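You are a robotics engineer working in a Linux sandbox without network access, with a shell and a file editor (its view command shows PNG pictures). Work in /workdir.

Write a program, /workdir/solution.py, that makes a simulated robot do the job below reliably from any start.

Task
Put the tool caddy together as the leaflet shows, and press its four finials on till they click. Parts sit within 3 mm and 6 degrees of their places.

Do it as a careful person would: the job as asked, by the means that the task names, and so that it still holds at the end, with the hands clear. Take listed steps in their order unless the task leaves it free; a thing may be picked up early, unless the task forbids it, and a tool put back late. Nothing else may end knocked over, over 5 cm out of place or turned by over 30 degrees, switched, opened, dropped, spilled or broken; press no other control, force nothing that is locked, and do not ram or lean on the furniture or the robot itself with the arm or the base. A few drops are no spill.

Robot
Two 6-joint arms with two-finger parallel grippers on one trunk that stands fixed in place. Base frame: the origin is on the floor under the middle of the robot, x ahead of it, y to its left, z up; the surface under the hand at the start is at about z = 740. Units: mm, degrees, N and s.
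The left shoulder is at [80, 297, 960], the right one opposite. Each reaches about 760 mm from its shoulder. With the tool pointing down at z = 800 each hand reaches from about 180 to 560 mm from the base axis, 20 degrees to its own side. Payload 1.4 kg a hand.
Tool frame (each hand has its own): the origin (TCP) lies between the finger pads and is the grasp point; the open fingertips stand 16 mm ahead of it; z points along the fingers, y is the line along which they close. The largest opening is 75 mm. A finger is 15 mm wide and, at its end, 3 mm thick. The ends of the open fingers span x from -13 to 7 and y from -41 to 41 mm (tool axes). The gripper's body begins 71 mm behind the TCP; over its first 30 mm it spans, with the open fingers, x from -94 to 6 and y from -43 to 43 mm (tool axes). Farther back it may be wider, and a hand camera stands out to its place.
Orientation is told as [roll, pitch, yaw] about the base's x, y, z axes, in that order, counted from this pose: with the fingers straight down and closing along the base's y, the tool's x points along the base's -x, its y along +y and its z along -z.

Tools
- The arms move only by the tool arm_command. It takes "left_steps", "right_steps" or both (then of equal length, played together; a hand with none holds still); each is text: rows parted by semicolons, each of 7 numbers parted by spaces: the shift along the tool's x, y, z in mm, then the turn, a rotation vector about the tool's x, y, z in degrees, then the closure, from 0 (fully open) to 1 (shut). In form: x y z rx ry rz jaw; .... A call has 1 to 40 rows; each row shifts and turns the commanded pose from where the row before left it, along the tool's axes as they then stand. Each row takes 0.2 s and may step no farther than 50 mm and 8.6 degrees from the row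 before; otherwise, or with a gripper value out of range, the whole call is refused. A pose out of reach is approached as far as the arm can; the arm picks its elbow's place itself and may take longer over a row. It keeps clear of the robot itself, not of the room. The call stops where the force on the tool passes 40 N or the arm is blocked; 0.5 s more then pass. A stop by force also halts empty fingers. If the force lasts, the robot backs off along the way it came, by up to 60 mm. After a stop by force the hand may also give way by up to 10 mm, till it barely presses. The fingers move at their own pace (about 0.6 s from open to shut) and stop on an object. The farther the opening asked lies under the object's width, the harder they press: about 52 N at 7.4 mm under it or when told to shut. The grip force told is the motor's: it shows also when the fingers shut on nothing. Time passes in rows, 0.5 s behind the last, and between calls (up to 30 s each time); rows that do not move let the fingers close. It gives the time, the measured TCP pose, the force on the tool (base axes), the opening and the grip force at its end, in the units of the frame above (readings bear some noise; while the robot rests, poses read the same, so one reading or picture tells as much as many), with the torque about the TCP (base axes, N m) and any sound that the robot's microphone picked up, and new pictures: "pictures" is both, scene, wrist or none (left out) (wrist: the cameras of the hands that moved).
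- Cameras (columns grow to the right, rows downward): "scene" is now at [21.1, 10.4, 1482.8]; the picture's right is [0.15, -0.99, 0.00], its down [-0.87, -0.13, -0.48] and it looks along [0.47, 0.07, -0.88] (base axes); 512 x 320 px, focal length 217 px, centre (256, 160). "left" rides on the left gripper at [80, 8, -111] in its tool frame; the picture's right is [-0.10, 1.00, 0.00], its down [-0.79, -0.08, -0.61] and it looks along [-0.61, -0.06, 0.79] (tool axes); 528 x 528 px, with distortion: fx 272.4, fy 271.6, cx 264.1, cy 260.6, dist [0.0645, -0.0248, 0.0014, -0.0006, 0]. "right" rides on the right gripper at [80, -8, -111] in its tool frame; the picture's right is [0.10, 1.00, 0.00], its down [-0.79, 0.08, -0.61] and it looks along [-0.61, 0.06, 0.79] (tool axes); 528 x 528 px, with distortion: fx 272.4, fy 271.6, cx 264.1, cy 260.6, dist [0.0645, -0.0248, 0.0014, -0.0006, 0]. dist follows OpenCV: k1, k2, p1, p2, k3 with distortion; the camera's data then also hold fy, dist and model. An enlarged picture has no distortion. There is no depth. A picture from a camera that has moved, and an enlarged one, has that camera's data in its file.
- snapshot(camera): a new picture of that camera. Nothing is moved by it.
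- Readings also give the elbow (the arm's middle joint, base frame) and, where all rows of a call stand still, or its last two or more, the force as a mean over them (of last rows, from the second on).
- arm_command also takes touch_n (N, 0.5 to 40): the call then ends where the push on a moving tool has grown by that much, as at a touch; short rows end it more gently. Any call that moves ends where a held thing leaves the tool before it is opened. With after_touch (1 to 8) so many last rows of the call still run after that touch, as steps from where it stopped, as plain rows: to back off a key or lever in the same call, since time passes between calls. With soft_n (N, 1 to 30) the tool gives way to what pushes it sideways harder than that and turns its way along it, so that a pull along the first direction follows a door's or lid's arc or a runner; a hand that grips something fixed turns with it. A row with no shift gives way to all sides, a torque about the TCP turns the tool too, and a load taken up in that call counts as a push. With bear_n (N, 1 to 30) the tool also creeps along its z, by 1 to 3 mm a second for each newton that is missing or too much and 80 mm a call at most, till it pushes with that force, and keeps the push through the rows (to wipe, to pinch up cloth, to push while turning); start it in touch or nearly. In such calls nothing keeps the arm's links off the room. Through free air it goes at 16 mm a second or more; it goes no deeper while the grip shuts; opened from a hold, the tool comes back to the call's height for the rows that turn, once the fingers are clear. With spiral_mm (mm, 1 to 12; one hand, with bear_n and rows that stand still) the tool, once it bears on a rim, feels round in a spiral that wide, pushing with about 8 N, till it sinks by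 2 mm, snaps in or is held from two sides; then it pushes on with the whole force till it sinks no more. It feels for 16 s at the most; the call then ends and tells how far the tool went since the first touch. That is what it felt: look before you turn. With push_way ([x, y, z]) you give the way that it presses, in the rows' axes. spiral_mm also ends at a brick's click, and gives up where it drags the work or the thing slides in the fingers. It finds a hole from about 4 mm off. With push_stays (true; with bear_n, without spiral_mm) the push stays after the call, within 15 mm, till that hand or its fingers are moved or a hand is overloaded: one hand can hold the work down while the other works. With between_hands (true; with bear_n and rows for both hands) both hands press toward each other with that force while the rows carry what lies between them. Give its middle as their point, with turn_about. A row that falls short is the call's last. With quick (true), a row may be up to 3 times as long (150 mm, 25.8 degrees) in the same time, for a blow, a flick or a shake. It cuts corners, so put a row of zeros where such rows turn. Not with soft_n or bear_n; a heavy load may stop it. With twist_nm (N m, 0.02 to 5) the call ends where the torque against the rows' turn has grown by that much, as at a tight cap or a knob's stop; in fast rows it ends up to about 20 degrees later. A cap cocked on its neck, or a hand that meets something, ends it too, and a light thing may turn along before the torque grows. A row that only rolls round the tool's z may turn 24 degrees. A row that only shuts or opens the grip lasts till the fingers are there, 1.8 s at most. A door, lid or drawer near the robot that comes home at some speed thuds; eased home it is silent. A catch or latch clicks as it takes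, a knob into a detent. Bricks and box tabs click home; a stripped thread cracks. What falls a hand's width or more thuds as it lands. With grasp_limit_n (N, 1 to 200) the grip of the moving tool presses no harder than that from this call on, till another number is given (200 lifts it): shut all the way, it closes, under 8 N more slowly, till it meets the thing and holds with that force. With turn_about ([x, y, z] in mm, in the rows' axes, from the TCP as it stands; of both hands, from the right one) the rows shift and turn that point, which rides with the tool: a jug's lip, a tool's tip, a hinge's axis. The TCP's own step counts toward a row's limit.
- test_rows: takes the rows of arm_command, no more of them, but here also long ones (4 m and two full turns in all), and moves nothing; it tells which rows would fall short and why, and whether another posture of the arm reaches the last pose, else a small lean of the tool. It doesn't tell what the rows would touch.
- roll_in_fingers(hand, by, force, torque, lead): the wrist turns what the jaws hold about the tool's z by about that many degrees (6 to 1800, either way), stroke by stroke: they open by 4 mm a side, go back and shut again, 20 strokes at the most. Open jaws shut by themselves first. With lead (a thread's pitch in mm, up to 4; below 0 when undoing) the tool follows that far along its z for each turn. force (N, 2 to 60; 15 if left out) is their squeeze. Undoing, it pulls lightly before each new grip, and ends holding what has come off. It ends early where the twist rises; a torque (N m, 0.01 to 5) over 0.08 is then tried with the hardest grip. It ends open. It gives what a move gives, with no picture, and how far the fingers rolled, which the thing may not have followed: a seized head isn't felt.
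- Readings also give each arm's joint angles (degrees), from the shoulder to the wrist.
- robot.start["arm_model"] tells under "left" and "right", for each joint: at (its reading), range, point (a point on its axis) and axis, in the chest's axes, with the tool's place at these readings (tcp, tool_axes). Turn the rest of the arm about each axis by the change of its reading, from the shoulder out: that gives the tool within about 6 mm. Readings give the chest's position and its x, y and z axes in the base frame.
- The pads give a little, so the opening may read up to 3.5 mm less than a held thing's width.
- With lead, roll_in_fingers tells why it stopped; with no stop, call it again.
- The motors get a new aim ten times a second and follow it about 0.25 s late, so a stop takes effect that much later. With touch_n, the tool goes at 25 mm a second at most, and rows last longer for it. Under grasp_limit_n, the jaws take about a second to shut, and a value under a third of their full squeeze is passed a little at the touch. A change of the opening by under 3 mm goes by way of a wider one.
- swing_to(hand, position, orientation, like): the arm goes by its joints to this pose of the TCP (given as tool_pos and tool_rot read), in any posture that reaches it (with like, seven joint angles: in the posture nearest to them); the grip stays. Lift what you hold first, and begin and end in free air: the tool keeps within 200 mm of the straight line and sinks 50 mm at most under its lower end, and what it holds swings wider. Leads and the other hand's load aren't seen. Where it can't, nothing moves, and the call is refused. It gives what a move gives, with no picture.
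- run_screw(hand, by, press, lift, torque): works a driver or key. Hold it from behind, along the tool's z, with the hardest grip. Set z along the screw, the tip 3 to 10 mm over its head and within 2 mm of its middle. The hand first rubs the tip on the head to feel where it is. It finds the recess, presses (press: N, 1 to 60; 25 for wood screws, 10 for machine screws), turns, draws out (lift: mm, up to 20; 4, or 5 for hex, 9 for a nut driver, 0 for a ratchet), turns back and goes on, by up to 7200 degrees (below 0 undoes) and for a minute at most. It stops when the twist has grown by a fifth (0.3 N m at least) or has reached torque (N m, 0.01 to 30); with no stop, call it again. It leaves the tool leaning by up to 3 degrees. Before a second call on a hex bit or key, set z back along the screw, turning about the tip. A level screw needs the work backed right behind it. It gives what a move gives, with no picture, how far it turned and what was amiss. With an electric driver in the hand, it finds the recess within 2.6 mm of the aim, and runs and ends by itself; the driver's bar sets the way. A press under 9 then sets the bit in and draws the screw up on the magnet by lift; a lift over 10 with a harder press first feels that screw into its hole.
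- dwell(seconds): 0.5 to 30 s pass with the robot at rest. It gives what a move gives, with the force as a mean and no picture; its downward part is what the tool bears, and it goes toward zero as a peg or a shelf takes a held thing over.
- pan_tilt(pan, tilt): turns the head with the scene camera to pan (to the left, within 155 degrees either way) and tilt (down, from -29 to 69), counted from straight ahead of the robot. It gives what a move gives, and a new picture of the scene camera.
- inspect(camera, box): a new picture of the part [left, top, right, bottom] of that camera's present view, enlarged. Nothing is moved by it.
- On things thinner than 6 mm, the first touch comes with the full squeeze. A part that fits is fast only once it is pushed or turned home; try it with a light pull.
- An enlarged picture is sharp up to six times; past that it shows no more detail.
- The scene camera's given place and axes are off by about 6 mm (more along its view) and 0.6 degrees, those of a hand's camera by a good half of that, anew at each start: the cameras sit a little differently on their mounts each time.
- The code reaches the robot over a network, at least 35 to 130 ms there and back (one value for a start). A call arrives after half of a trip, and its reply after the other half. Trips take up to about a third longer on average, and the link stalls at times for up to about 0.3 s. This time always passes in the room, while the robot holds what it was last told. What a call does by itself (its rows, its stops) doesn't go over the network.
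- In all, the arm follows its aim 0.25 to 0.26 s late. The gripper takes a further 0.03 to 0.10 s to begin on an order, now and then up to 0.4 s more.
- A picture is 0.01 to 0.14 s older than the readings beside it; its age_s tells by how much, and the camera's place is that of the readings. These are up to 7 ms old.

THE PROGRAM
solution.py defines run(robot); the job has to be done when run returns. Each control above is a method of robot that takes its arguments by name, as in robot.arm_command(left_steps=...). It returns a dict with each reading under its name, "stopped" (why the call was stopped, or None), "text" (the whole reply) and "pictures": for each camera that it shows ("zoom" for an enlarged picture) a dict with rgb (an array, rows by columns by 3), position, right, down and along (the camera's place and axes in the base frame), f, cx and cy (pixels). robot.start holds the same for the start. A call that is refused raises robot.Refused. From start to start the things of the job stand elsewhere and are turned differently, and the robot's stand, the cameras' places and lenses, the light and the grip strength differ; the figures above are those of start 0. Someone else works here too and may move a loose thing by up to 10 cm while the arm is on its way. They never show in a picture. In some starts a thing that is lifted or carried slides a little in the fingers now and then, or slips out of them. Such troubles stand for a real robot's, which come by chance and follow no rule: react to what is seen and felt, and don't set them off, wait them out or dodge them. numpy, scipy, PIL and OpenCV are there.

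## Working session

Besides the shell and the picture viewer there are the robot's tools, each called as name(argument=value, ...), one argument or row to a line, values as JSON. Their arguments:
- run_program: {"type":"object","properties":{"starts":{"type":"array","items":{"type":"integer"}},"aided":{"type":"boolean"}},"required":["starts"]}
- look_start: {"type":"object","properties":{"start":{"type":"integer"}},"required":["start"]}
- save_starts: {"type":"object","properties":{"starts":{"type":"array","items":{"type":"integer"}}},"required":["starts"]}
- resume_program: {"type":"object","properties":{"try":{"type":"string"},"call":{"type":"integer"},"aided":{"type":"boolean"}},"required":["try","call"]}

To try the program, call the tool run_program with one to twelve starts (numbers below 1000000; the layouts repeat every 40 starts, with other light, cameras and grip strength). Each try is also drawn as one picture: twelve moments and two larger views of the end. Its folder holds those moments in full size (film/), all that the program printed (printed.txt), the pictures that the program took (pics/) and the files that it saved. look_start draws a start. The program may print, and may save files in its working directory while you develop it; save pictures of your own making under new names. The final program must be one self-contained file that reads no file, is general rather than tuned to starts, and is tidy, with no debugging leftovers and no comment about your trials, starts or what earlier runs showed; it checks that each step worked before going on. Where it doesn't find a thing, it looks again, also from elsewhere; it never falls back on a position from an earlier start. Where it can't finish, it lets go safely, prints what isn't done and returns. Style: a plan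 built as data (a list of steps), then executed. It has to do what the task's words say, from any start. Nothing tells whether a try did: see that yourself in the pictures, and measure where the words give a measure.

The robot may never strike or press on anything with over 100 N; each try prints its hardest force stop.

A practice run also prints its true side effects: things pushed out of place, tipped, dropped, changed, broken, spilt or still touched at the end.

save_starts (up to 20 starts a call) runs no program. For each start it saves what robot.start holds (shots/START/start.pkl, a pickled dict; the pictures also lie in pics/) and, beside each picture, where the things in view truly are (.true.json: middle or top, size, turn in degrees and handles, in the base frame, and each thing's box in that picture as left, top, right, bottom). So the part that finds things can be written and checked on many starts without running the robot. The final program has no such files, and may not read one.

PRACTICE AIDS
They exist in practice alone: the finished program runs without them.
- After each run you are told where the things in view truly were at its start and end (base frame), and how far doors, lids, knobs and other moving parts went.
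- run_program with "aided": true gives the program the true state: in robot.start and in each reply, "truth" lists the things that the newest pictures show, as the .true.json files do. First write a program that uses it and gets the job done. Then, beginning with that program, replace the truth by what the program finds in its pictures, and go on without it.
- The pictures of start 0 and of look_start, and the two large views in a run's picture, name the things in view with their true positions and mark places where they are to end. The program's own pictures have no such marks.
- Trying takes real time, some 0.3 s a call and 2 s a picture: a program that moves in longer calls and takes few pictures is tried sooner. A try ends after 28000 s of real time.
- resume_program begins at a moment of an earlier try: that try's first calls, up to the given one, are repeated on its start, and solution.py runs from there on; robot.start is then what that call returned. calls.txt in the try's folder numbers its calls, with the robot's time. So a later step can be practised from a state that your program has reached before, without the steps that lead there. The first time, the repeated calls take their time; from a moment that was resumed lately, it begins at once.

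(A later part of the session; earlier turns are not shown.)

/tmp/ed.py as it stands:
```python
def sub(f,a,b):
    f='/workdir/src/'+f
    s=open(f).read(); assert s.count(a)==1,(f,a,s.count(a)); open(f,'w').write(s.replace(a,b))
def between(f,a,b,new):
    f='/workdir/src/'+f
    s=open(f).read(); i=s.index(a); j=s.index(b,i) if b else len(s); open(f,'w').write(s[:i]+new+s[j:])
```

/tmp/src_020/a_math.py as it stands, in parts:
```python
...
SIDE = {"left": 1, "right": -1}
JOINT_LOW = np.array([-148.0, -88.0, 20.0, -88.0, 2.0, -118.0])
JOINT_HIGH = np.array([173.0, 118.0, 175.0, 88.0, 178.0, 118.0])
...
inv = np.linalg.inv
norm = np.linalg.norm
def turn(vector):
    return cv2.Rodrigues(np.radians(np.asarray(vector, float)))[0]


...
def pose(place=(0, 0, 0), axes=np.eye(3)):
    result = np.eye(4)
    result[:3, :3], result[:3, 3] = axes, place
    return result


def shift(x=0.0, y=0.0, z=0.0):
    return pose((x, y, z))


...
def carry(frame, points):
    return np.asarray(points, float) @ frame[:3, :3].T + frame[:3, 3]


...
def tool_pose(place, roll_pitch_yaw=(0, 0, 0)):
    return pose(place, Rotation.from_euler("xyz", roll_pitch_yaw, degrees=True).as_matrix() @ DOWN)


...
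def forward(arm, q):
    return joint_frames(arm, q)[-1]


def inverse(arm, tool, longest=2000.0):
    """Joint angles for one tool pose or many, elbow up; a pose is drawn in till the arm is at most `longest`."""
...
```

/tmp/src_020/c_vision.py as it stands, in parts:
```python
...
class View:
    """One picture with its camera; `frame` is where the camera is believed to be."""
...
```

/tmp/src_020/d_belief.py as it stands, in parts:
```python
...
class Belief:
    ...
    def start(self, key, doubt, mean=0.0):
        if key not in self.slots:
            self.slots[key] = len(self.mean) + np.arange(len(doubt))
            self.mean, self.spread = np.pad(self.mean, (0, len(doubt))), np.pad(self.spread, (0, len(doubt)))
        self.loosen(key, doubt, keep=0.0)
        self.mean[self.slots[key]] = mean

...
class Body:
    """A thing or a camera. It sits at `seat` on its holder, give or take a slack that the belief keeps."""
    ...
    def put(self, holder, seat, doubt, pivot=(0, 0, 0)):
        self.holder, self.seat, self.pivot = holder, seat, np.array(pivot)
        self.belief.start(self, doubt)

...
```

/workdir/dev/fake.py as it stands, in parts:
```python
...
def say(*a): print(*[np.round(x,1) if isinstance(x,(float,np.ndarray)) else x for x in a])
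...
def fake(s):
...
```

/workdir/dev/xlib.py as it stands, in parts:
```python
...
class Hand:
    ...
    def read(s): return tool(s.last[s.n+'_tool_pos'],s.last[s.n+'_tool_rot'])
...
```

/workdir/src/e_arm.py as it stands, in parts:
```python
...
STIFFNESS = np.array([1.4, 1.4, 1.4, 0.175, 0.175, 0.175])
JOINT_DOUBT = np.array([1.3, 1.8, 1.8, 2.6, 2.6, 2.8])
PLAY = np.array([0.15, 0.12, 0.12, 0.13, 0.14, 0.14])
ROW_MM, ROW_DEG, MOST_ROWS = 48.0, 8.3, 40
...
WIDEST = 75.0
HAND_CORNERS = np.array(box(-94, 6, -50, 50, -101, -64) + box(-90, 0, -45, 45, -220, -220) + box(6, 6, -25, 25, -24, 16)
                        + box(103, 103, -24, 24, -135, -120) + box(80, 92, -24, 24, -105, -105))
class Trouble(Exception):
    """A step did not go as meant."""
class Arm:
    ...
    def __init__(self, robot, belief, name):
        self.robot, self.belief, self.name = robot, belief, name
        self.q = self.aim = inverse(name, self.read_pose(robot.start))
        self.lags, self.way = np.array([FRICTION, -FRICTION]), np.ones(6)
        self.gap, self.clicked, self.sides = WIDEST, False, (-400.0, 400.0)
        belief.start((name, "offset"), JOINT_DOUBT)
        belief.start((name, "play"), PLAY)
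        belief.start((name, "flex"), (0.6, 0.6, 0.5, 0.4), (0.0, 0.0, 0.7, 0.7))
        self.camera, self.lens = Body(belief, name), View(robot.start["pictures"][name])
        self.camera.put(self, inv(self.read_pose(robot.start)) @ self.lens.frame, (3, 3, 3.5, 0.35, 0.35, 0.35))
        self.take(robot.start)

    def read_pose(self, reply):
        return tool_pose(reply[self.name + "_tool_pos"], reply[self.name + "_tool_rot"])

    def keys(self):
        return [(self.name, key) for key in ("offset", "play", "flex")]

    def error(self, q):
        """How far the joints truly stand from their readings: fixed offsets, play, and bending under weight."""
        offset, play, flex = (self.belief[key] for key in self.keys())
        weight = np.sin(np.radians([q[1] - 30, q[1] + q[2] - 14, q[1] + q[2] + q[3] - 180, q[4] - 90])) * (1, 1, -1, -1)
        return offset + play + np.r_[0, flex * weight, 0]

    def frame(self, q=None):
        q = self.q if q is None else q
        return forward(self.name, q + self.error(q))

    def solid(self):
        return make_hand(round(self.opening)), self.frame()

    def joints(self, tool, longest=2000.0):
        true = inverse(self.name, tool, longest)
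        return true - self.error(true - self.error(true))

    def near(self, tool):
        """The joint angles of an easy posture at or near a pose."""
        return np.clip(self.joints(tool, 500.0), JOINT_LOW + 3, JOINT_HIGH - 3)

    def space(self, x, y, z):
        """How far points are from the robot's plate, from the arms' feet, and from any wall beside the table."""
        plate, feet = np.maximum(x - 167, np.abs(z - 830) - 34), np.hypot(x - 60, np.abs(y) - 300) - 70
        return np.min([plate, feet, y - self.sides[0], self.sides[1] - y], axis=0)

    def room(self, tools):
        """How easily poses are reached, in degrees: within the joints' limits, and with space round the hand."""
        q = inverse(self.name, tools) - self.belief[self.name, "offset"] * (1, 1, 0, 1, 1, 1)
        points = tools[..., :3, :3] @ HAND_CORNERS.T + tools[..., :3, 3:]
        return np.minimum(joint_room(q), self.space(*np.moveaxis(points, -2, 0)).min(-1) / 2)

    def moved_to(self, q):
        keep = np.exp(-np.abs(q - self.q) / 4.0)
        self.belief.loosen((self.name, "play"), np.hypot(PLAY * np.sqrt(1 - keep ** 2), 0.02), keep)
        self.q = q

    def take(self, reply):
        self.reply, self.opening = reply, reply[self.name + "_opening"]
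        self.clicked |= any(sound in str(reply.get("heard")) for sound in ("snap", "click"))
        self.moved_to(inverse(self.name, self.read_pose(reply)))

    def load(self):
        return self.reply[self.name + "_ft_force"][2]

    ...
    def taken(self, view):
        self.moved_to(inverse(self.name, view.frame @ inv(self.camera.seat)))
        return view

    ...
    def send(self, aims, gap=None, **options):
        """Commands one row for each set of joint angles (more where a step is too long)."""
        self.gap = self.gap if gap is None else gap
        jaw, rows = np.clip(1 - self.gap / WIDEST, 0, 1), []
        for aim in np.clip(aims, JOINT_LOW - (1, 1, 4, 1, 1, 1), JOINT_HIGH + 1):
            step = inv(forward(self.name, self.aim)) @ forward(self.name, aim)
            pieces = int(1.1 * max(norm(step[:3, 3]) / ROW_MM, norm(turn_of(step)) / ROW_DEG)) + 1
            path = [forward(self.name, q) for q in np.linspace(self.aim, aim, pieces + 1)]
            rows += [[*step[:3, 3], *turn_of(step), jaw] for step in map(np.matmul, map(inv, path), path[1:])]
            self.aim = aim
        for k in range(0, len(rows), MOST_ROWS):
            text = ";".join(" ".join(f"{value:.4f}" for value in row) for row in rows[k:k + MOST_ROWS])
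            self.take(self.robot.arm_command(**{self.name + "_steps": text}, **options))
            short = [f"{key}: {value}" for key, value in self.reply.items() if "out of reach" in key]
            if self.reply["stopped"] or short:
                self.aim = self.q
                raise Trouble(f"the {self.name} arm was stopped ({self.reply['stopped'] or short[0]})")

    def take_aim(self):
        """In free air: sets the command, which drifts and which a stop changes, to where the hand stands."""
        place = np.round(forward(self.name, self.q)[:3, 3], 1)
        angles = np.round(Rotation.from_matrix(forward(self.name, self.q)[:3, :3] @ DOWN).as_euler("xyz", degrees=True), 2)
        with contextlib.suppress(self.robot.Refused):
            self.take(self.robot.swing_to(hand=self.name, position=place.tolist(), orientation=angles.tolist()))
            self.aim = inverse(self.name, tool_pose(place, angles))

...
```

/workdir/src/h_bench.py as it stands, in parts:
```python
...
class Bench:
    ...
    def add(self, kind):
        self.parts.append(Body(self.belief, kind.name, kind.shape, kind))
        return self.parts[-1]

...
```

```bash
cd /workdir && cp -r src src_024 && cat dev/cal4.py; echo ------; cat dev/cal3.py; echo -----; cat /tmp/q3.py; echo ----; cat /tmp/q4.py; echo; cat dev/fake.py; cat dev/lib.py; cat lg.sh
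```

```text
from cal3 import *
import cal3
v=sys.argv[1]
if v=='a':
    report('base',[.5,.5,.5,2.4,1.6,2.3,1e-3,.05,.1,.15,.3,.01,4,4,6,.2,.5],[0]*6+[0,.03,.11,.25,.35,0]+[1,0,0,0,-.5])
    report('base',[.4,.3,.3,2.4,1.6,2.3,1e-3,.01,.02,.05,.1,.01,1,1,1,.15,.25],[0]*6+[0,.03,.11,.25,.35,0]+[1.2,0,-.7,0,-.75])
    report('base',[.4,.3,.3,2.4,1.6,2.3,1e-3,.01,.02,.05,.1,.01,1,1,1,.01,.01],[0]*6+[0,.02,.05,.2,.35,0]+[1.2,0,2,0,0])
else:
  for ref in ((300,300,850),(400,300,950),(300,300,976),(400,260,800)):
    cal3.REF=inverse('left',tool_pose(ref));print(ref)
    report('base',[.4,.3,.3,2.4,1.6,2.3,1e-3,.01,.02,.05,.1,.01,1,1,1,.15,.25],[0]*6+[0,.03,.11,.25,.35,0]+[1.2,0,-.7,0,-.75])
------
# generic numeric-jacobian fit for error models
from cal import *
import cal
cal.USE=['tau']
def torques(a,q): return np.r_[0,[v for _,_,v in feats(a,q,0*q)]]
REF=inverse('left',tool_pose((400,300,850)))
def model(kind,a,o,p):
    q=o['q'];off,fl,g,t=p[:6],p[6:12],p[12:15],p[15:17]
    sag=fl*o['tau'];T=forward(a,q+off+sag)
    if kind=='tcp': T[:3,3]=forward(a,q+off*(1,1,1,0,0,0)+sag)[:3,3]
    if kind=='tcpall': T[:3,3]=forward(a,q+sag)[:3,3]
    if kind=='base': T[:3,3]-=(forward(a,REF+off)-forward(a,REF))[:3,3]
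    if kind=='basew': T[:3,3]-=(forward(a,REF+off*(0,0,0,1,1,1))-forward(a,REF))[:3,3]
    if kind=='tool': T=T@shift(*-(inv(forward(a,REF))@forward(a,REF+off))[:3,3])
    if kind=='azi': r=REF.copy();r[0]=q[0];T[:3,3]-=(forward(a,r+off)-forward(a,r))[:3,3]
    if kind=='rot': T=forward(a,q+off*(1,1,1,0,0,0)+sag)@spin(*off[3:])
    sh=shift(60,300*SIDE[a],960)
    return sh@pose(g,turn((*t,0)))@inv(sh)@T
def fit2(run,kind,sd,mean,play=.1):
    obs,fing=pickle.load(open(f'/workdir/cal/{run}.pkl','rb'));obs=obs[::2]
    lay=int(run.split('start')[1])%40;truth={t['name'].replace('caddy ',''):t for t in json.load(open(f'/workdir/shots/{lay}/pics/000_scene.true.json'))['things']}
    idx={};pri=[];x=[]
    def add(key,sd,m=0): idx[key]=len(pri)+np.arange(len(sd));pri.extend(sd);x.extend(np.zeros(len(sd))+m)
    for a in SIDE: add(a,sd,np.array(mean));add((a,'m'),[1,1,1,.2,.2,.2])
    S0={}
    for o in obs:
        key=(o['name'],o['seg']);o['tau']=torques(o['arm'],o['q'])
        if key not in S0:
            S0[key]=o['S']
            if o['seg']==0 and o['name'] in truth:
                t=truth[o['name']];y=yaw_of(o['S']);S0[key]=flat(*t['centre'][:2],o['S'][2,3],y+wrap(t['yaw']-y,180));add(key,[.5,.5,.4])
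            else: add(key,[30,30,5])
    x=np.array(x,float);x0=x.copy();pri=np.array(pri,float);U=np.array([1,1,1,57.2958,57.2958,57.2958])[:,None]
    for it in range(5):
        H=np.diag(pri**-2);g=-(x-x0)/pri**2;R=[];cost=0
        for o in obs:
            a=o['arm'];key=(o['name'],o['seg']);sx=x[idx[key]];Si=inv(S0[key]@flat(sx[0],sx[1],0,sx[2]));p=x[idx[a]]
            T=Si@model(kind,a,o,p);C=T@fing[a]@small(x[idx[a,'m']]);res=log6(o['rel']@inv(C))
            if it in(0,2):
                Ti=inv(T);o['J']=np.array([log6(Si@model(kind,a,o,p+.01*e)@Ti)*100 for e in np.eye(len(p))]).T
                fr=joint_frames(a,o['q']);tw=lambda f:twists_of(Si@f)*U;s=SIDE[a]
                Jq=np.array([-s*tw(fr[0])[:,5],tw(fr[1])[:,4],tw(fr[2])[:,4],tw(fr[3])[:,4],s*tw(fr[4])[:,3],s*tw(fr[5])[:,5]]).T
                o['W']=inv(4*o['cov']+Jq@Jq.T*play**2+np.diag([.5,.5,.1,.03,.03,.2])**2)
            J=np.zeros((6,len(x)));J[:,idx[a]]=o['J'];J[:,idx[a,'m']]=twists_of(C)*U;J[:,idx[key]]=-np.eye(6)[:,[0,1,5]]
            W=o['W'];m=res@W@res;w=1/(1+m/18) if it else 1
            H+=w*J.T@W@J;g+=w*J.T@W@res;cost+=18*np.log(1+m/18);R.append(np.r_[m,res])
        x+=np.linalg.solve(H,g)
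    cost+=(((x-x0)/pri)**2).sum()
    return dict(x=x,idx=idx,R=np.array(R),obs=obs,ev=cost+np.linalg.slogdet(H*np.outer(pri,pri))[1])
def report(kind,sd,mean):
    A=[];tot=0;n=0
    for run in RUNS:
        r=fit2(run,kind,sd,mean);tot+=r['ev'];n+=len(r['obs'])
        for a in SIDE:
            if sum(o['arm']==a for o in r['obs'])>12: A.append(r['x'][r['idx'][a]])
    A=np.array(A);print(kind,'ev %.0f'%tot,n,'\n  mean',A.mean(0),'\n  sd  ',A.std(0),flush=True);return A
SD=[.6,.6,.6,2.4,2,2.4,1e-3,.03,.06,.12,.2,.01,2,2,2,.2,.3];MEAN=[0]*6+[0,.03,.13,.25,.35,0]+[0,0,0,0,-.5]
if __name__=='__main__':
    for kind in sys.argv[1:]: report(kind,SD,MEAN)
-----
import sys; sys.path.insert(0,'/workdir/dev')
from ov import *
def reading(f):
    p=json.load(open(f[:-4]+'.json'));axes=np.array([p["right"],p["down"],p["along"]]).T
    return pose(p['position'],Rotation.from_matrix(axes).as_matrix())
for run in sys.argv[1:]:
    d,L,fs=load(run)
    for arm in SIDE:
        T=tool_pose(*[L['calls'][5][2][arm+x] for x in('_tool_pos','_tool_rot')]) if 0 else None
        rows=[];seat=None
        for k,o in enumerate(L['obs']):
            if o['cam']==arm and o['score']>.5 and isinstance(o['ids'][0],int) and o['things'][0][0] in('base','post rack','panel rack'):
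                read=reading(fs[o['ids'][0]])
                r=[c[2] for c in L['calls'][:o['n']] if arm+'_tool_pos' in c[2]][-1]
                T=tool_pose(r[arm+'_tool_pos'],r[arm+'_tool_rot'])
                seat=inv(T)@read if seat is None else seat
                T=read@inv(seat);B=o['eyes'][0]@inv(seat)
                rows.append(np.r_[k,inverse(arm,T),inverse(arm,B)-inverse(arm,T),(B-T)[:3,3],T[2,3]])
        R=np.array(rows)
        if len(R)<5: continue
        w=R[:,-1]>970;late=R[:,0]>R[-1,0]/2
        f=lambda m:' '.join('%5.1f'%x for x in np.median(R[m,7:16],0)) if m.any() else '-'
        print(run[-2:],arm[0],'first',f(np.arange(len(R))==0),'W' if w[0] else ' ','| watch',f(w&late),'| work',f(~w&late))
----
import re,glob,sys,numpy as np,collections
np.set_printoptions(precision=2,suppress=True,linewidth=170)
H={'post':14,'divider':7,'long':81,'short':81,'handle':70,'finial':11}
S=collections.defaultdict(list);M=collections.Counter();J=collections.Counter();F=collections.defaultdict(list)
for f in sorted(glob.glob('runs/%s*/log.txt'%sys.argv[1])):
    kind=None;last=None
    for l in open(f):
        if 'JOB' in l: kind=l.split()[2];n=0;J[kind]+=1
        m=re.search(r'settled \((.*?)\) \[(.*?)\]',l)
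        if m:
            v=np.array(m[2].split(),float).reshape(-1,3);a=np.array(m[1].split(','),float)
            S[min(n,5)].append([np.abs(v[:,:2]-a).max(),v[:,2].mean()-H[kind]-7]);n+=1
        m=re.search(r'feet \d \[(.*?)\]',l)
        if m: last=np.array(m[1].split(),float).reshape(-1,3)
        if ' lower ' in l and last is not None:
            F[kind].append([np.abs(last[:,:2]).max(),0]);last=None
        if 'MISS' in l: M[kind]+=1;F[kind][-1][1]=1
for n in sorted(S):
    a=np.array(S[n]);print(n,len(a),'xy pct',np.percentile(a[:,0],(25,50,75,90)),'z',np.percentile(a[:,1],(5,25,50,75,95)))
for k in J:
    a=np.array(F[k]);print(k,J[k],'misses',M[k],'err<1.3: n,miss',(a[:,0]<1.3).sum(),a[a[:,0]<1.3,1].sum(),' >1.3:',(a[:,0]>=1.3).sum(),a[a[:,0]>=1.3,1].sum())

# a bench built from true layouts, for trying the choices without the robot
from lib import *
def say(*a): print(*[np.round(x,1) if isinstance(x,(float,np.ndarray)) else x for x in a])
import builtins;builtins.say=say
class R: pass
def things(s):
    th={}
    for c in ['scene','left','right']:
        for t in json.load(open(f'../shots/{s}/pics/000_{c}.true.json'))['things']: th[(t['name'],tuple(t['centre']))]=t
    return list(th.values())
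EDGE={0:190,1:190,2:275,3:330,4:230,5:190,6:190,7:190,8:290,9:190}
def fake(s):
    r=R();r.start=pickle.load(open(f'../shots/{s}/start.pkl','rb'));b=Bench(r);tr=things(s);T=lambda n:[t for t in tr if t['name']==n]
    t=T('caddy base')[0];b.base.put(None,truepose(t,756),[0]*6)
    t=max(T('short panel'),key=lambda t:t['centre'][0]);b.panel_rack.put(None,truepose(t,760),[0]*6)
    t=max(T('grooved post'),key=lambda t:t['centre'][1]);b.post_rack.put(None,truepose(t,760)@shift(87),[0]*6)
    for t in T('turned finial'): b.add(FINIAL).put(None,shift(*t['centre'][:2],740),[0]*6)
    near=min(min(carry(x.frame(),x.shape.corners)[:,0]) for x in b.bodies())
    b.table=ConvexHull(rectangle(EDGE.get(s,max(190,near-30)),900,-520,620)).equations
    for a in b.arms: a.q=a.aim=HANDS_UP.copy();a.sides=(-535,635)
    return b
def shake(b,rs):
    for st in b.stands: st.seat=shift(*rs.normal(size=2)*(25,15))@st.seat@spin(z=rs.normal()*(60 if st is b.base else 6))
def movefin(b,f,off,out):
    h=choose_hold(b,[(f,np.eye(4),FINIAL.grip,0)],(np.eye(4),shift(z=35)),b.solids)
    if h is None: out.append('fin-STUCK');return False
    f.way=h.way;spot=choose_spot(b,h.arm,f,off);out.append(f"fin{h.score:.0f}>({spot[0,3]:.0f},{spot[1,3]:.0f})");f.seat=shift(*spot[:3,3]);return True
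def doslide(b,st,m,out):
    for f in in_the_way(b,swept(b,st,m)): movefin(b,f,swept(b,st,m),out)
    h=hold_for(b,st,m)
    if h is None: out.append('NOHOLD');return
    b.homes.setdefault(st,st.frame());d=(m@st.seat-st.seat)[:2,3];st.seat=m@st.seat
    out.append(f"[{st.name[:3]} {d[0]:.0f},{d[1]:.0f},{yaw_of(m):.0f} {h.arm.name[0]}:{h.body.name[:3]}{h.score:.0f}]")
if __name__=='__main__':
    builtins.say=lambda *a:None;import lib;lib.say=builtins.say
    for s in map(int,sys.argv[1:]):
        b=fake(s%100);out=[];t0=time.time()
        if s>=100: shake(b,np.random.default_rng(s))
        for kind in KINDS:
          out.append('|')
          while b.waiting(kind):
            for st in dict.fromkeys([b.base]+[p.holder for p in b.waiting(kind)]):
                m=choose_slide(b,st,kind) if st in b.stands else None
                if m is not None: doslide(b,st,m,out)
            h,seat=choose_job(b,kind)
            if kind is FINIAL and h.score<4 and movefin(b,h.body,[],out): h,seat=choose_job(b,kind)
            out.append(f"{h.arm.name[0]}{h.score:.0f}"+(f"/{np.degrees(np.arccos(-kind.grip.ways[h.way][0][2,2])):.0f}" if h.score<10 else ''));h.body.put(b.base,seat,[0]*6);h.body.fitted=True
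        for r,home in list(b.homes.items()):
            if r is not b.base: doslide(b,r,home@inv(r.frame()),out)
        print(s,' '.join(out),f'{time.time()-t0:.0f}s',flush=True)
import glob,pickle,time,json,sys
for _f in sorted(glob.glob('/workdir/src/[a-y]_*.py')): exec(compile(open(_f).read(),_f,'exec'))
np.set_printoptions(precision=2,suppress=True,linewidth=170)
def overlay(view,things,others=(),scale=2,col=(255,255,0),img=None,crop=None):
    if img is None: img=cv2.resize(np.clip(view.rgb,0,255).astype(np.uint8),None,fx=scale,fy=scale,interpolation=cv2.INTER_CUBIC)
    p,n=edge_samples(view,things,others)
    for u in view.pixels(p): cv2.circle(img,tuple(int(round(((a+.5)*scale-.5)*16)) for a in u),10,col,-1,cv2.LINE_AA,4)
    return img
def save(imgs,cols=3,path='/workdir/pics/m.png',scale=1):
    imgs=[cv2.resize(i,None,fx=scale,fy=scale,interpolation=cv2.INTER_AREA) if scale!=1 else i for i in imgs]
    h=max(i.shape[0] for i in imgs);w=max(i.shape[1] for i in imgs);cols=min(cols,len(imgs))
    W=np.zeros((h*((len(imgs)+cols-1)//cols),w*cols,3),np.uint8)
    for k,i in enumerate(imgs): W[k//cols*h:k//cols*h+i.shape[0],k%cols*w:k%cols*w+i.shape[1]]=i
    cv2.imwrite(path,W[...,::-1])
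def loadpic(path):
    p=json.load(open(path[:-4]+'.json'));p['rgb']=cv2.imread(path)[...,::-1].copy();return p
def truepose(t,z): return flat(t['centre'][0],t['centre'][1],z,t['yaw'])
def fit_params(make,p0,data,iters=6,reaches=(4,3,3,2,2,2),verbose=True):
    """data: list of [views(list of (view,others)), pose, basis]; joint fit of shape parameters and poses"""
    names=list(p0);p=np.array([p0[k] for k in names],float)
    am=[np.zeros(d[2].shape[1]) for d in data]
    for reach in reaches:
        sh=make(**dict(zip(names,p)))
        dE=[(make(**dict(zip(names,p+np.eye(len(p))[k]*.01))).edges-sh.edges)/.01 for k in range(len(p))]
        H=np.eye(len(p))*.3;g=np.zeros(len(p));sc=[];res=[]
        for i,(sights,T,basis) in enumerate(data):
            f=refine(sights,[(sh,T)],basis,am[i],(reach,reach))
            if not f.count: continue
            am[i]=f.amounts;P=f.motion@T;sc.append(f.score)
            A=[];Bm=[];o=[];w=[]
            for v,others in sights:
                pts,n=edge_samples(v,[(sh,P)],others)
                if not len(pts): continue
                loc=carry(inv(P),pts);a=sh.edges[:,0];d=sh.edges[:,1]-a
                s=np.clip(((loc[:,None]-a)*d).sum(2)/(d*d).sum(1),0,1);dist=norm(a+s[...,None]*d-loc[:,None],axis=2);e=dist.argmin(1);s=s[np.arange(len(e)),e][:,None]
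                ok=dist.min(1)<1e-3
                off,cl=edge_offsets(v,pts,n,reach)
                A.append(np.array([((v.pixels(pts+.01*((D[e,0]*(1-s)+D[e,1]*s)@P[:3,:3].T))-v.pixels(pts))*n).sum(1)*100*ok for D in dE]).T)
                Bm.append(pixel_rates(v,pts,n,basis));o.append(off);w.append(cl/(1+(off/(reach/3))**2)**2)
            A,Bm,o,w=map(np.concatenate,(A,Bm,o,w))
            HB=Bm.T@(Bm*w[:,None])+np.eye(Bm.shape[1]);HAB=A.T@(Bm*w[:,None])
            H+=A.T@(A*w[:,None])-HAB@np.linalg.solve(HB,HAB.T);g+=A.T@(w*o)-HAB@np.linalg.solve(HB,Bm.T@(w*o)-am[i]*.5);res.append(o[w>.3])
        p=p+np.linalg.solve(H,g)
    if verbose: print({k:round(float(v),2) for k,v in zip(names,p)},'sd',np.sqrt(np.diag(inv(H)))*.5,'score',np.round(np.mean(sc),3),'rms',np.concatenate(res).std().round(3))
    return dict(zip(names,p)),[motions((d[2]@a)[None])[0]@d[1] for d,a in zip(data,am)]
#!/bin/bash
# lg.sh run from to [pattern to drop]
sed -E 's/ +/ /g; s/\[ /[/g; s/ \]/]/g; s/-?0\.0*([] ])/0\1/g' runs/$1/log.txt | awk -F'[][]' -v a=$2 -v b=$3 '$2>=a && $2<=b' | grep -v -E "${4:-^$}" | cut -c1-${5:-130}
```

```bash
cd /workdir && python - <<'E'
import pickle,re,glob,numpy as np
L=pickle.load(open('runs/024_start58/log.pkl','rb'))
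n=0
for i,(name,k,r) in enumerate(L['calls']):
    s=[f"{a}: {b}" for a,b in r.items() if 'out of reach' in a]
    if s:
        n+=1
        if n<5: print(i,name,s, r['text'][-500:] if n==1 else '')
print(n)
# scores for held things
import collections
S=collections.defaultdict(list)
for f in sorted(glob.glob('runs/024*/log.txt')):
    ls=open(f).read().split('\n');kind=None
    for i,l in enumerate(ls):
        if 'JOB' in l: kind=l.split()[2]
        if re.search(r'\] feet ',l):
            j=i-1;sc=[]
            while j>0 and ls[j].split()[0]==l.split()[0] and 'obs' in ls[j]:
                w=ls[j].split()
                if w[3]==kind: sc.append(float(re.search(r's=([\d.]+)',ls[j])[1]))
                j-=1
            if sc: S[kind].append((max(sc),len(sc)))
for k,v in S.items():
    v=np.array(v);print(k,len(v),np.percentile(v[:,0],(0,2,5,10,25,50,90)).round(2),(v[:,1]>2).sum())
E
```

```text
35 arm_command ["right hand out of reach, approached as far as the arm can: row 26 (row 26: the arm would meet the robot's body; short by 4.0 mm and 4.0 degrees)"] 0.06, -0.09, -0.03]
right_opening: 45.6
right_gripper_force: 0.1
right_joint angles: [50.0, 27.7, 0.0, 109.9, 62.1, 55.7, -102.8]
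right_elbow: [151.1, -190.2, 1192.1]
right hand out of reach, approached as far as the arm can: row 26 (row 26: the arm would meet the robot's body; short by 4.0 mm and 4.0 degrees)
right joints allow a turn about the tool's z of: [0.0, -10.0]
chest position: [-0.1, 0.1, 960.0]
chest axes: [[1.0, 0.0, 0.0], [0.0, 1.0, 0.0], [0.0, 0.0, 1.0]]
head pan, tilt: [0.0, 62.0]
37 arm_command ["right hand out of reach, approached as far as the arm can: row 1 (row 1: the arm would meet the robot's body; short by 5.0 mm and 2.0 degrees)"] 
40 arm_command ['right hand out of reach, approached as far as the arm can: row 8 (row 8: joint 4 at its end (1 is at the shoulder); short by 7.0 mm and 0.0 degrees)'] 
42 arm_command ['right hand out of reach, approached as far as the arm can: row 2 (row 2: joint 4 at its end (1 is at the shoulder); short by 6.0 mm and 0.0 degrees)'] 
5
post 237 [0.65 0.68 0.71 0.72 0.75 0.77 0.85] 0
divider 65 [0.46 0.53 0.53 0.54 0.58 0.61 0.66] 0
long 70 [0.48 0.54 0.55 0.58 0.61 0.65 0.72] 0
short 87 [0.56 0.62 0.63 0.65 0.67 0.71 0.75] 0
handle 31 [0.48 0.48 0.48 0.49 0.51 0.53 0.57] 0
finial 113 [0.48 0.53 0.55 0.59 0.66 0.73 0.83] 1
```

```bash
cd /workdir && cat dev/js.py; grep -n TROUBLE runs/024_start58/log.txt | cut -c1-200 | head; cat dev/cal.py | head -40
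```

```text
# js.py run from to : joints, forces
from ov import *
d,L,fs=load(sys.argv[1])
for i in range(int(sys.argv[2])-1,int(sys.argv[3])):
    n,k,r=L['calls'][i]
    a='left' if 'left_steps' in k or k.get('hand')=='left' else 'right'
    if a+'_tool_pos' in r: print(i+1,n[:3],a[0],len(k.get(a+'_steps','').split(';')),*[np.array(r[a+x]).round(p).tolist() for x,p in(('_tool_pos',1),('_joint angles',1),('_ft_force',1),('_ft_torque',2))],r[a+'_opening'],r.get('heard',''))
21:[36] TROUBLE the right arm was stopped (right hand out of reach, approached as far as the arm can: row 26 (row 26: the arm would meet the robot's body; short by 4.0 mm and 4.0 degrees))
22:[38] TROUBLE the right arm was stopped (right hand out of reach, approached as far as the arm can: row 1 (row 1: the arm would meet the robot's body; short by 5.0 mm and 2.0 degrees))
23:[41] TROUBLE the right arm was stopped (right hand out of reach, approached as far as the arm can: row 8 (row 8: joint 4 at its end (1 is at the shoulder); short by 7.0 mm and 0.0 degrees))
24:[43] TROUBLE the right arm was stopped (right hand out of reach, approached as far as the arm can: row 2 (row 2: joint 4 at its end (1 is at the shoulder); short by 6.0 mm and 0.0 degrees))
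25:[45] TROUBLE the right arm was stopped (right hand out of reach, approached as far as the arm can: row 2 (row 2: joint 4 at its end (1 is at the shoulder); short by 17.0 mm and 2.0 degrees))
from lib import *
def feats(arm,q,way):
    """returns list of (name, joint, value)"""
    r=np.radians;F=joint_frames(arm,q);s=SIDE[arm]
    axes=[-s*F[0][:3,2],F[1][:3,1],F[2][:3,1],F[3][:3,1],s*F[4][:3,0],s*F[5][:3,2]]
    T=F[-1];out=[]
    tq=lambda j,p:np.cross(p-F[j][:3,3],(0,0,-1.))@axes[j]/100
    hand=carry(T,COM);fore=carry(F[2],(150,0,40));upper=carry(F[1],(0,0,150))
    tau=np.array([0,1.4*tq(1,hand)+1.0*tq(1,fore)+1.0*tq(1,upper),1.4*tq(2,hand)+1.0*tq(2,fore),1.4*tq(3,hand),1.4*tq(4,hand),1.4*tq(5,hand)])
    for j in range(1,6): out.append((f'tau{j+1}',j,tau[j]))
    if 'way' in USE:
        for j in range(6): out.append((f'way{j+1}',j,way[j]))
    if 'sign' in USE:
        for j in range(3,6): out.append((f'sign{j+1}',j,np.tanh(tau[j]/.1)))
    if 'gain' in USE:
        for j in range(6): out.append((f'gain{j+1}',j,(q[j]-(0,30,90,50,90,0)[j])/57))
    if 'sin' in USE:
        for j in range(6): out+=[(f'sin{j+1}',j,np.sin(r(q[j]-(0,30,90,50,90,0)[j]))),(f'cos{j+1}',j,np.cos(r(q[j]-(0,30,90,50,90,0)[j]))-1)]
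    return out
COM=np.array((-35,0,-130.))
def log6(M): return np.r_[M[:3,3],turn_of(M)]
def small(x): return pose(x[:3],turn(x[3:]))
def fit(run,prior_f,mean_f={},play=.12,geo=0,verbose=False):
    obs,fing=pickle.load(open(f'/workdir/cal/{run}.pkl','rb'))
    lay=int(run.split('start')[1])%40;truth={t['name'].replace('caddy ',''):t for t in json.load(open(f'/workdir/shots/{lay}/pics/000_scene.true.json'))['things']}
    names=[n for n,_,_ in feats('left',np.zeros(6),np.zeros(6))];nf=len(names)
    idx={};pri=[];x=[]
    def add(key,sd,m=0): idx[key]=len(pri)+np.arange(len(sd));pri.extend(sd);x.extend(np.zeros(len(sd))+m)
    for a in SIDE:
        add((a,'o'),[3]*6);add((a,'m'),[1.5,1.5,1.5,.2,.2,.2]);add((a,'f'),[prior_f.get(n,prior_f.get(n[:-1])) for n in names],np.array([mean_f.get(n,0) for n in names]))
        if geo: add((a,'g'),[geo*3]*3+[geo*.3]*2)
    S0={}
    for o in obs:
        key=(o['name'],o['seg'])
        if key not in S0:
            S0[key]=o['S']
            if o['seg']==0 and o['name'].replace('caddy ','') in truth:
                t=truth[o['name']];y=yaw_of(o['S']);S0[key]=flat(*t['centre'][:2],o['S'][2,3],y+wrap(t['yaw']-y,180));add(key,[.6,.6,.4])
            else: add(key,[30,30,5])
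    x=np.array(x,float);x0=x.copy();pri=np.array(pri,float)
```

```bash
cd /workdir/dev && python js.py 024_start58 33 46; python - <<'E'
import pickle,glob,numpy as np
from lib import *
Q=[]
for f in glob.glob('/workdir/runs/0[12]*/log.pkl'):
    try: L=pickle.load(open(f,'rb'))
    except Exception: continue
    for name,k,r in L['calls']:
        for a in SIDE:
            if a+'_joint angles' in r:
                q=np.array(r[a+'_joint angles'])[[0,1,3,4,5,6]];Q.append(np.r_[q,inverse(a,tool_pose(r[a+'_tool_pos'],r[a+'_tool_rot']))])
Q=np.array(Q);print(Q.shape);print(Q.min(0),Q.max(0));print((Q[:,6:]-Q[:,:6]).mean(0),(Q[:,6:]-Q[:,:6]).std(0))
S=pickle.load(open('/workdir/shots/18/start.pkl','rb'));print([j['range'] for j in S['arm_model']['right']['joints']] if 'joints' in S['arm_model']['right'] else S['arm_model']['right'])
E
```

```text
33 arm r 6 [276.0, -43.2, 808.1] [48.4, 48.1, 0.0, 81.3, 66.5, 87.6, 2.8] [0.5, -1.1, -2.9] [0.08, 0.01, -0.07] 45.6 
34 swi r 1 [275.7, -43.5, 807.8] [48.3, 48.2, 0.0, 81.4, 66.5, 87.5, 2.9] [-1.1, 0.1, 0.8] [0.0, 0.02, 0.0] 45.6 
36 arm r 37 [196.9, -46.1, 828.1] [50.0, 27.7, 0.0, 109.9, 62.1, 55.7, -102.8] [4.6, 3.5, -2.0] [-0.06, -0.09, -0.03] 45.6 
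37 arm r 3 [196.5, -45.7, 828.3] [50.0, 27.7, 0.0, 109.9, 62.1, 55.6, -103.4] [3.6, 2.7, -1.8] [-0.06, -0.11, -0.01] 45.6 
38 arm r 10 [196.3, -45.8, 828.3] [50.0, 27.7, 0.0, 109.9, 62.1, 55.6, -103.4] [4.2, 2.1, -2.0] [-0.07, -0.12, -0.04] 45.6 
39 arm r 3 [194.8, -46.6, 829.0] [50.1, 27.7, 0.0, 109.9, 62.7, 55.3, -104.1] [1.6, 1.2, -1.5] [-0.06, -0.04, -0.03] 45.6 
40 arm r 10 [208.1, -47.3, 854.4] [47.8, 27.2, 0.0, 104.5, 70.6, 55.5, -108.0] [-6.1, -3.3, 0.7] [0.02, -0.04, -0.04] 45.6 
41 arm r 9 [205.1, -51.9, 931.4] [47.6, 20.5, 0.0, 95.6, 86.7, 55.5, -109.4] [-0.2, 0.0, -2.6] [0.0, -0.08, -0.04] 45.6 
42 arm r 3 [205.0, -51.9, 932.3] [47.6, 20.5, 0.0, 95.4, 87.0, 55.5, -109.4] [-0.7, 0.4, -2.8] [-0.01, -0.06, -0.05] 45.6 
43 arm r 9 [208.4, -52.2, 939.9] [47.0, 18.9, 0.0, 95.3, 87.1, 55.5, -109.9] [-0.8, 0.4, -2.5] [0.03, 0.0, -0.05] 45.6 
44 arm r 3 [208.8, -51.8, 940.4] [47.0, 18.9, 0.0, 95.1, 87.1, 55.5, -109.9] [-1.3, 0.0, -3.2] [0.03, -0.05, -0.05] 45.6 
45 arm r 9 [211.7, -51.0, 941.9] [46.8, 19.0, 0.0, 94.7, 87.1, 55.6, -109.9] [-3.7, -0.4, -2.0] [0.08, 0.02, -0.05] 45.6 
(21810, 12)
[ -46.9   -35.9    12.5   -14.2    19.8  -115.7   -46.9   -35.95   13.76  -14.25   19.88 -115.63] [ 71.9   83.5  160.7   88.   130.1  113.    71.87  82.5  160.7   88.42 130.17 112.99]
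[-0. -0.  0. -0. -0. -0.] [0.04 0.05 0.07 0.07 0.04 0.06]
{'at': [32.66, 18.22, 0.0, 81.58, 80.16, 90.02, 31.77], 'range': [[-148.0, 173.0], [-88.0, 118.0], [0.0, 0.0], [2.0, 175.0], [-88.0, 88.0], [2.0, 178.0], [-118.0, 118.0]], 'point': [[60.0, -300.0, -40.9], [76.8, -289.2, 0.0], [76.8, -289.2, 0.0], [146.3, -244.6, 250.8], [358.1, -108.8, 268.2], [391.5, -87.5, 194.2], [358.2, -108.8, 158.9]], 'axis': [[0.0, 0.0, 1.0], [-0.5397, 0.8418, 0.0], [0.0, 0.0, 0.0], [-0.5397, 0.8418, 0.0], [-0.5397, 0.8418, 0.0], [-0.8418, -0.5397, -0.0007], [0.0008, 0.0001, -1.0]], 'slides': [False, False, False, False, False, False, False], 'tcp': [314.3, -109.5, 27.9], 'tool_axes': [[-0.9999, -0.0157, -0.0008], [-0.0157, 0.9999, 0.0001], [0.0008, 0.0001, -1.0]]}Traceback (most recent call last):
  File "/workdir/dev/js.py", line 5, in <module>
    n,k,r=L['calls'][i]
          ~~~~~~~~~~^^^
IndexError: list index out of range
```

```bash
cd /workdir && cat > /tmp/e1.py <<'E'
exec(open('/tmp/ed.py').read())
sub('e_arm.py','''JOINT_DOUBT = np.array([1.3, 1.8, 1.8, 2.6, 2.6, 2.8])
''','''JOINT_DOUBT = np.array([0.5, 0.3, 0.3, 2.6, 1.8, 2.4])
SAG = np.array([[0, 0, 0, 0], [0.24, 0.15, -0.05, 0], [0, 0.56, -0.17, 0], [0, 0, -0.39, 0], [0, 0, 0, -0.18], [0, 0, 0, 0]])
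''')
between('e_arm.py','''        self.gap, self.clicked, self.sides =''','''    def solid(self):''','''        self.gap, self.clicked, self.sides = WIDEST, False, (-400.0, 400.0)
        belief.start((name, "offset"), JOINT_DOUBT)
        belief.start((name, "play"), PLAY)
        belief.start((name, "foot"), (1.2, 1.4, 1.2, 0.18, 0.3), (1.5, 0.0, -1.0, 0.0, -0.78))
        usual = inverse(name, tool_pose((400, 300 * SIDE[name], 850)))
        self.levers = np.array([(forward(name, usual + unit) - forward(name, usual - unit))[:3, 3] / 2 for unit in np.eye(6)])
        self.camera, self.lens = Body(belief, name), View(robot.start["pictures"][name])
        start = self.read_pose(robot.start)
        seat = pose((80.4, 7.9 * SIDE[name], -110.9), (inv(start) @ self.lens.frame)[:3, :3])
        self.camera.put(self, seat, (3, 3, 3.5, 0.35, 0.35, 0.35))
        self.picture_bias = (self.lens.frame - start @ seat)[:3, 3]
        self.take(robot.start)

    def read_pose(self, reply):
        return tool_pose(reply[self.name + "_tool_pos"], reply[self.name + "_tool_rot"])

    def keys(self):
        return [(self.name, key) for key in ("offset", "play", "foot")]

    def error(self, q):
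        """How far the joints truly stand from their readings: fixed offsets, play, and sag under their weight."""
        sines = np.sin(np.radians([q[1], q[1] + q[2] - 14, q[1] + q[2] + q[3] - 180, q[4] - 90]))
        return self.belief[self.name, "offset"] + self.belief[self.name, "play"] + SAG @ sines

    def footing(self):
        """How the whole arm is shifted and leans; at its usual place the offsets turn the tool but hardly move it."""
        foot, shoulder = self.belief[self.name, "foot"], np.array([60.0, 300 * SIDE[self.name], 960.0])
        axes = turn((*foot[3:], 0))
        return pose(foot[:3] - self.belief[self.name, "offset"] @ self.levers + shoulder - axes @ shoulder, axes)

    def frame(self, q=None):
        q = self.q if q is None else q
        return self.footing() @ forward(self.name, q + self.error(q))

''')
sub('e_arm.py','''true = inverse(self.name, tool, longest)''','''true = inverse(self.name, inv(self.footing()) @ tool, longest)''')
sub('e_arm.py','''q = inverse(self.name, tools) - self.belief[self.name, "offset"] * (1, 1, 0, 1, 1, 1)''','''q = inverse(self.name, inv(self.footing()) @ tools) - self.belief[self.name, "offset"]''')
sub('e_arm.py','''self.moved_to(inverse(self.name, view.frame @ inv(self.camera.seat)))''','''self.moved_to(inverse(self.name, shift(*-self.picture_bias) @ view.frame @ inv(self.camera.seat)))''')
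sub('e_arm.py','''np.clip(aims, JOINT_LOW - (1, 1, 4, 1, 1, 1), JOINT_HIGH + 1)''','''np.clip(aims, JOINT_LOW - (0, 0, 4, 0, 0, 0) + 0.2, JOINT_HIGH - 0.2)''')
between('e_arm.py','''            short = [f"{key}''','''    def take_aim''','''            if self.reply["stopped"]:
                self.aim = self.q
                raise Trouble(f"the {self.name} arm was stopped ({self.reply['stopped']})")
            if any("out of reach" in key for key in self.reply):
                short = norm((forward(self.name, self.aim) - forward(self.name, self.q))[:3, 3])
                say('SHORT', short, [value for key, value in self.reply.items() if "out of reach" in key])
                self.take_aim()
                if short > 20:
                    raise Trouble(f"the {self.name} arm fell short by {short:.0f} mm")
                return

''')
sub('e_arm.py','''        with contextlib.suppress(self.robot.Refused):
            self.take(self.robot.swing_to''','''        self.aim = self.q
        with contextlib.suppress(self.robot.Refused):
            self.take(self.robot.swing_to''')
E
python /tmp/e1.py; cd dev; python - <<'E'
from fake import *
b=fake(18);a=b.arms[1]
for q in ([50.0, 27.7,109.9, 62.1, 55.7, -102.8],[47.8, 27.2,  104.5, 70.6, 55.5, -108.0]):
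    T=forward('right',np.array(q));P=carry(T,HAND_CORNERS);s=a.space(*P.T);k=np.argsort(s)[:4];print(s[k],HAND_CORNERS[k],P[k])
import pickle
# least space reached without complaint
S=[]
for f in glob.glob('/workdir/runs/0[12]*/log.pkl'):
    try: L=pickle.load(open(f,'rb'))
    except Exception: continue
    for name,k,r in L['calls']:
        for n in SIDE:
            if n+'_steps' in k:
                P=carry(tool_pose(r[n+'_tool_pos'],r[n+'_tool_rot']),HAND_CORNERS);x,y,z=P.T;s=np.maximum(x - 167, np.abs(z - 830) - 34)
                sh=[v for key,v in r.items() if 'out of reach' in key and 'body' in v]
                if s.min()<14 or sh: S.append((round(s.min(),1),f.split('/')[-2],bool(sh),HAND_CORNERS[s.argmin()].tolist(),P[s.argmin()].round().tolist()))
seen=set()
for s in sorted(S):
    k=(s[1],s[2],tuple(s[3]))
    if k not in seen: seen.add(k);print(s)
E
```

```text
[11.73 11.73 35.58 35.58] [[  6  25  16]
 [  6  25  16]
 [  6 -25  16]
 [  6 -25  16]] [[178.73 -68.47 817.51]
 [178.73 -68.47 817.51]
 [202.58 -25.81 806.95]
 [202.58 -25.81 806.95]]
[24.13 24.13 46.48 46.48] [[  6  25  16]
 [  6  25  16]
 [  6 -25  16]
 [  6 -25  16]] [[191.13 -69.49 843.35]
 [191.13 -69.49 843.35]
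 [213.48 -25.88 833.4 ]
 [213.48 -25.88 833.4 ]]Traceback (most recent call last):
  File "<stdin>", line 14, in <module>
KeyError: 'left_tool_pos'
```

```bash
cd /workdir/dev; python - <<'E'
from fake import *
import pickle
S=[]
for f in glob.glob('/workdir/runs/0[12]*/log.pkl'):
    try: L=pickle.load(open(f,'rb'))
    except Exception: continue
    for name,k,r in L['calls']:
        for n in SIDE:
            if n+'_steps' in k and n+'_tool_pos' in r:
                P=carry(tool_pose(r[n+'_tool_pos'],r[n+'_tool_rot']),HAND_CORNERS);x,y,z=P.T;s=np.maximum(x - 167, np.abs(z - 830) - 34)
                sh=[v for key,v in r.items() if 'out of reach' in key and 'body' in v]
                if s.min()<14 or sh: S.append((float(round(s.min(),1)),f.split('/')[-2],bool(sh),HAND_CORNERS[s.argmin()].tolist(),P[s.argmin()].round().tolist(),r[n+'_opening']))
seen=set()
for s in sorted(S):
    k=(s[1],s[2],tuple(s[3]))
    if k not in seen: seen.add(k);print(s)
E
cd ..; ./lg.sh 024_start58 0 36 'File|\^|^ |push |haul' 150 | tail -22
```

```text
(7.4, '020_start6', False, [6, 50, -64], [174.0, 213.0, 851.0], 46.1)
(8.2, '020_start6', False, [6, 50, -101], [175.0, 223.0, 857.0], 46.1)
(10.2, '024_start58', False, [6, 25, 16], [177.0, -69.0, 818.0], 45.6)
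(10.6, '024_start50', False, [6, -50, -64], [178.0, 19.0, 854.0], 23.1)
(11.6, '024_start58', True, [6, 25, 16], [179.0, -68.0, 817.0], 45.6)
(12.6, '024_start50', False, [103, -24, -120], [179.0, 118.0, 877.0], 45.9)
(12.7, '020_start18', False, [6, 25, 16], [180.0, -111.0, 807.0], 45.8)
[0] obs0 l fingers s=0.83 [-2.6 -4.6 3.7] [-0.3 0 0.1] 0.5s
[0] obs1 r fingers s=0.92 [-5. -0.1 5.8] [-0.1 -0.1 0] 0.5s
[8] obs2 h base s=0.93 [-2.2 -1.8 -5.6] [-0.3 -0.1 1.1] 0.5s
[8] obs3 h base s=0.93 [2.2 1.8 -5.5] [0.3 0.1 1.1] 0.4s
[9] obs4 h panel rack s=0.79 [0.1 -0.4 -0.1] [0.2 0 1.7] 0.8s
[10] obs5 h post rack s=0.85 [3.7 -2.9 0.3] [-0.1 0.1 -1.] 1.2s
[10] obs6 h post rack s=0.68 [-3.7 2.9 0.3] [0.1 -0.1 -1.] 0.7s
[10] base [357.36 64.57 756.] -34.85
[10] panel rack [414.55 318.59 760] -98.26
[10] post rack [310.47 -263.49 760] -60.97
[10] finial [512.46 -247.39 740] 0.0
[10] finial [352.14 -115.27 740] 0.0
[10] finial [204.29 -115.89 740] 0.0
[16] obs7 r finial s=0.88 [7.7 26.2 6.8] [2.6 0.8 -0.7] 0.6s
[19] obs8 r finial s=0.83 [0.9 1.1 -0.4] [-0.8 0.1 0.5] 0.2s
[19] pre-grasp [1.86 -1.08 0.07]
[20] down [0.12 0.35 -0.86] [0.23 -0.03 -0.07]
[22] opening 23.5
[26] obs9 r finial s=0.92 [1.2 -0.1 0.5] [0 0 0] 0.3s
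[35] obs10 r finial s=0.84 [-0.3 0.6 -0.5] [0 0.2 0] 0.5s
[36] TROUBLE the right arm was stopped (right hand out of reach, approached as far as the arm can: row 26 (row 26: the arm would meet the robot's body
```

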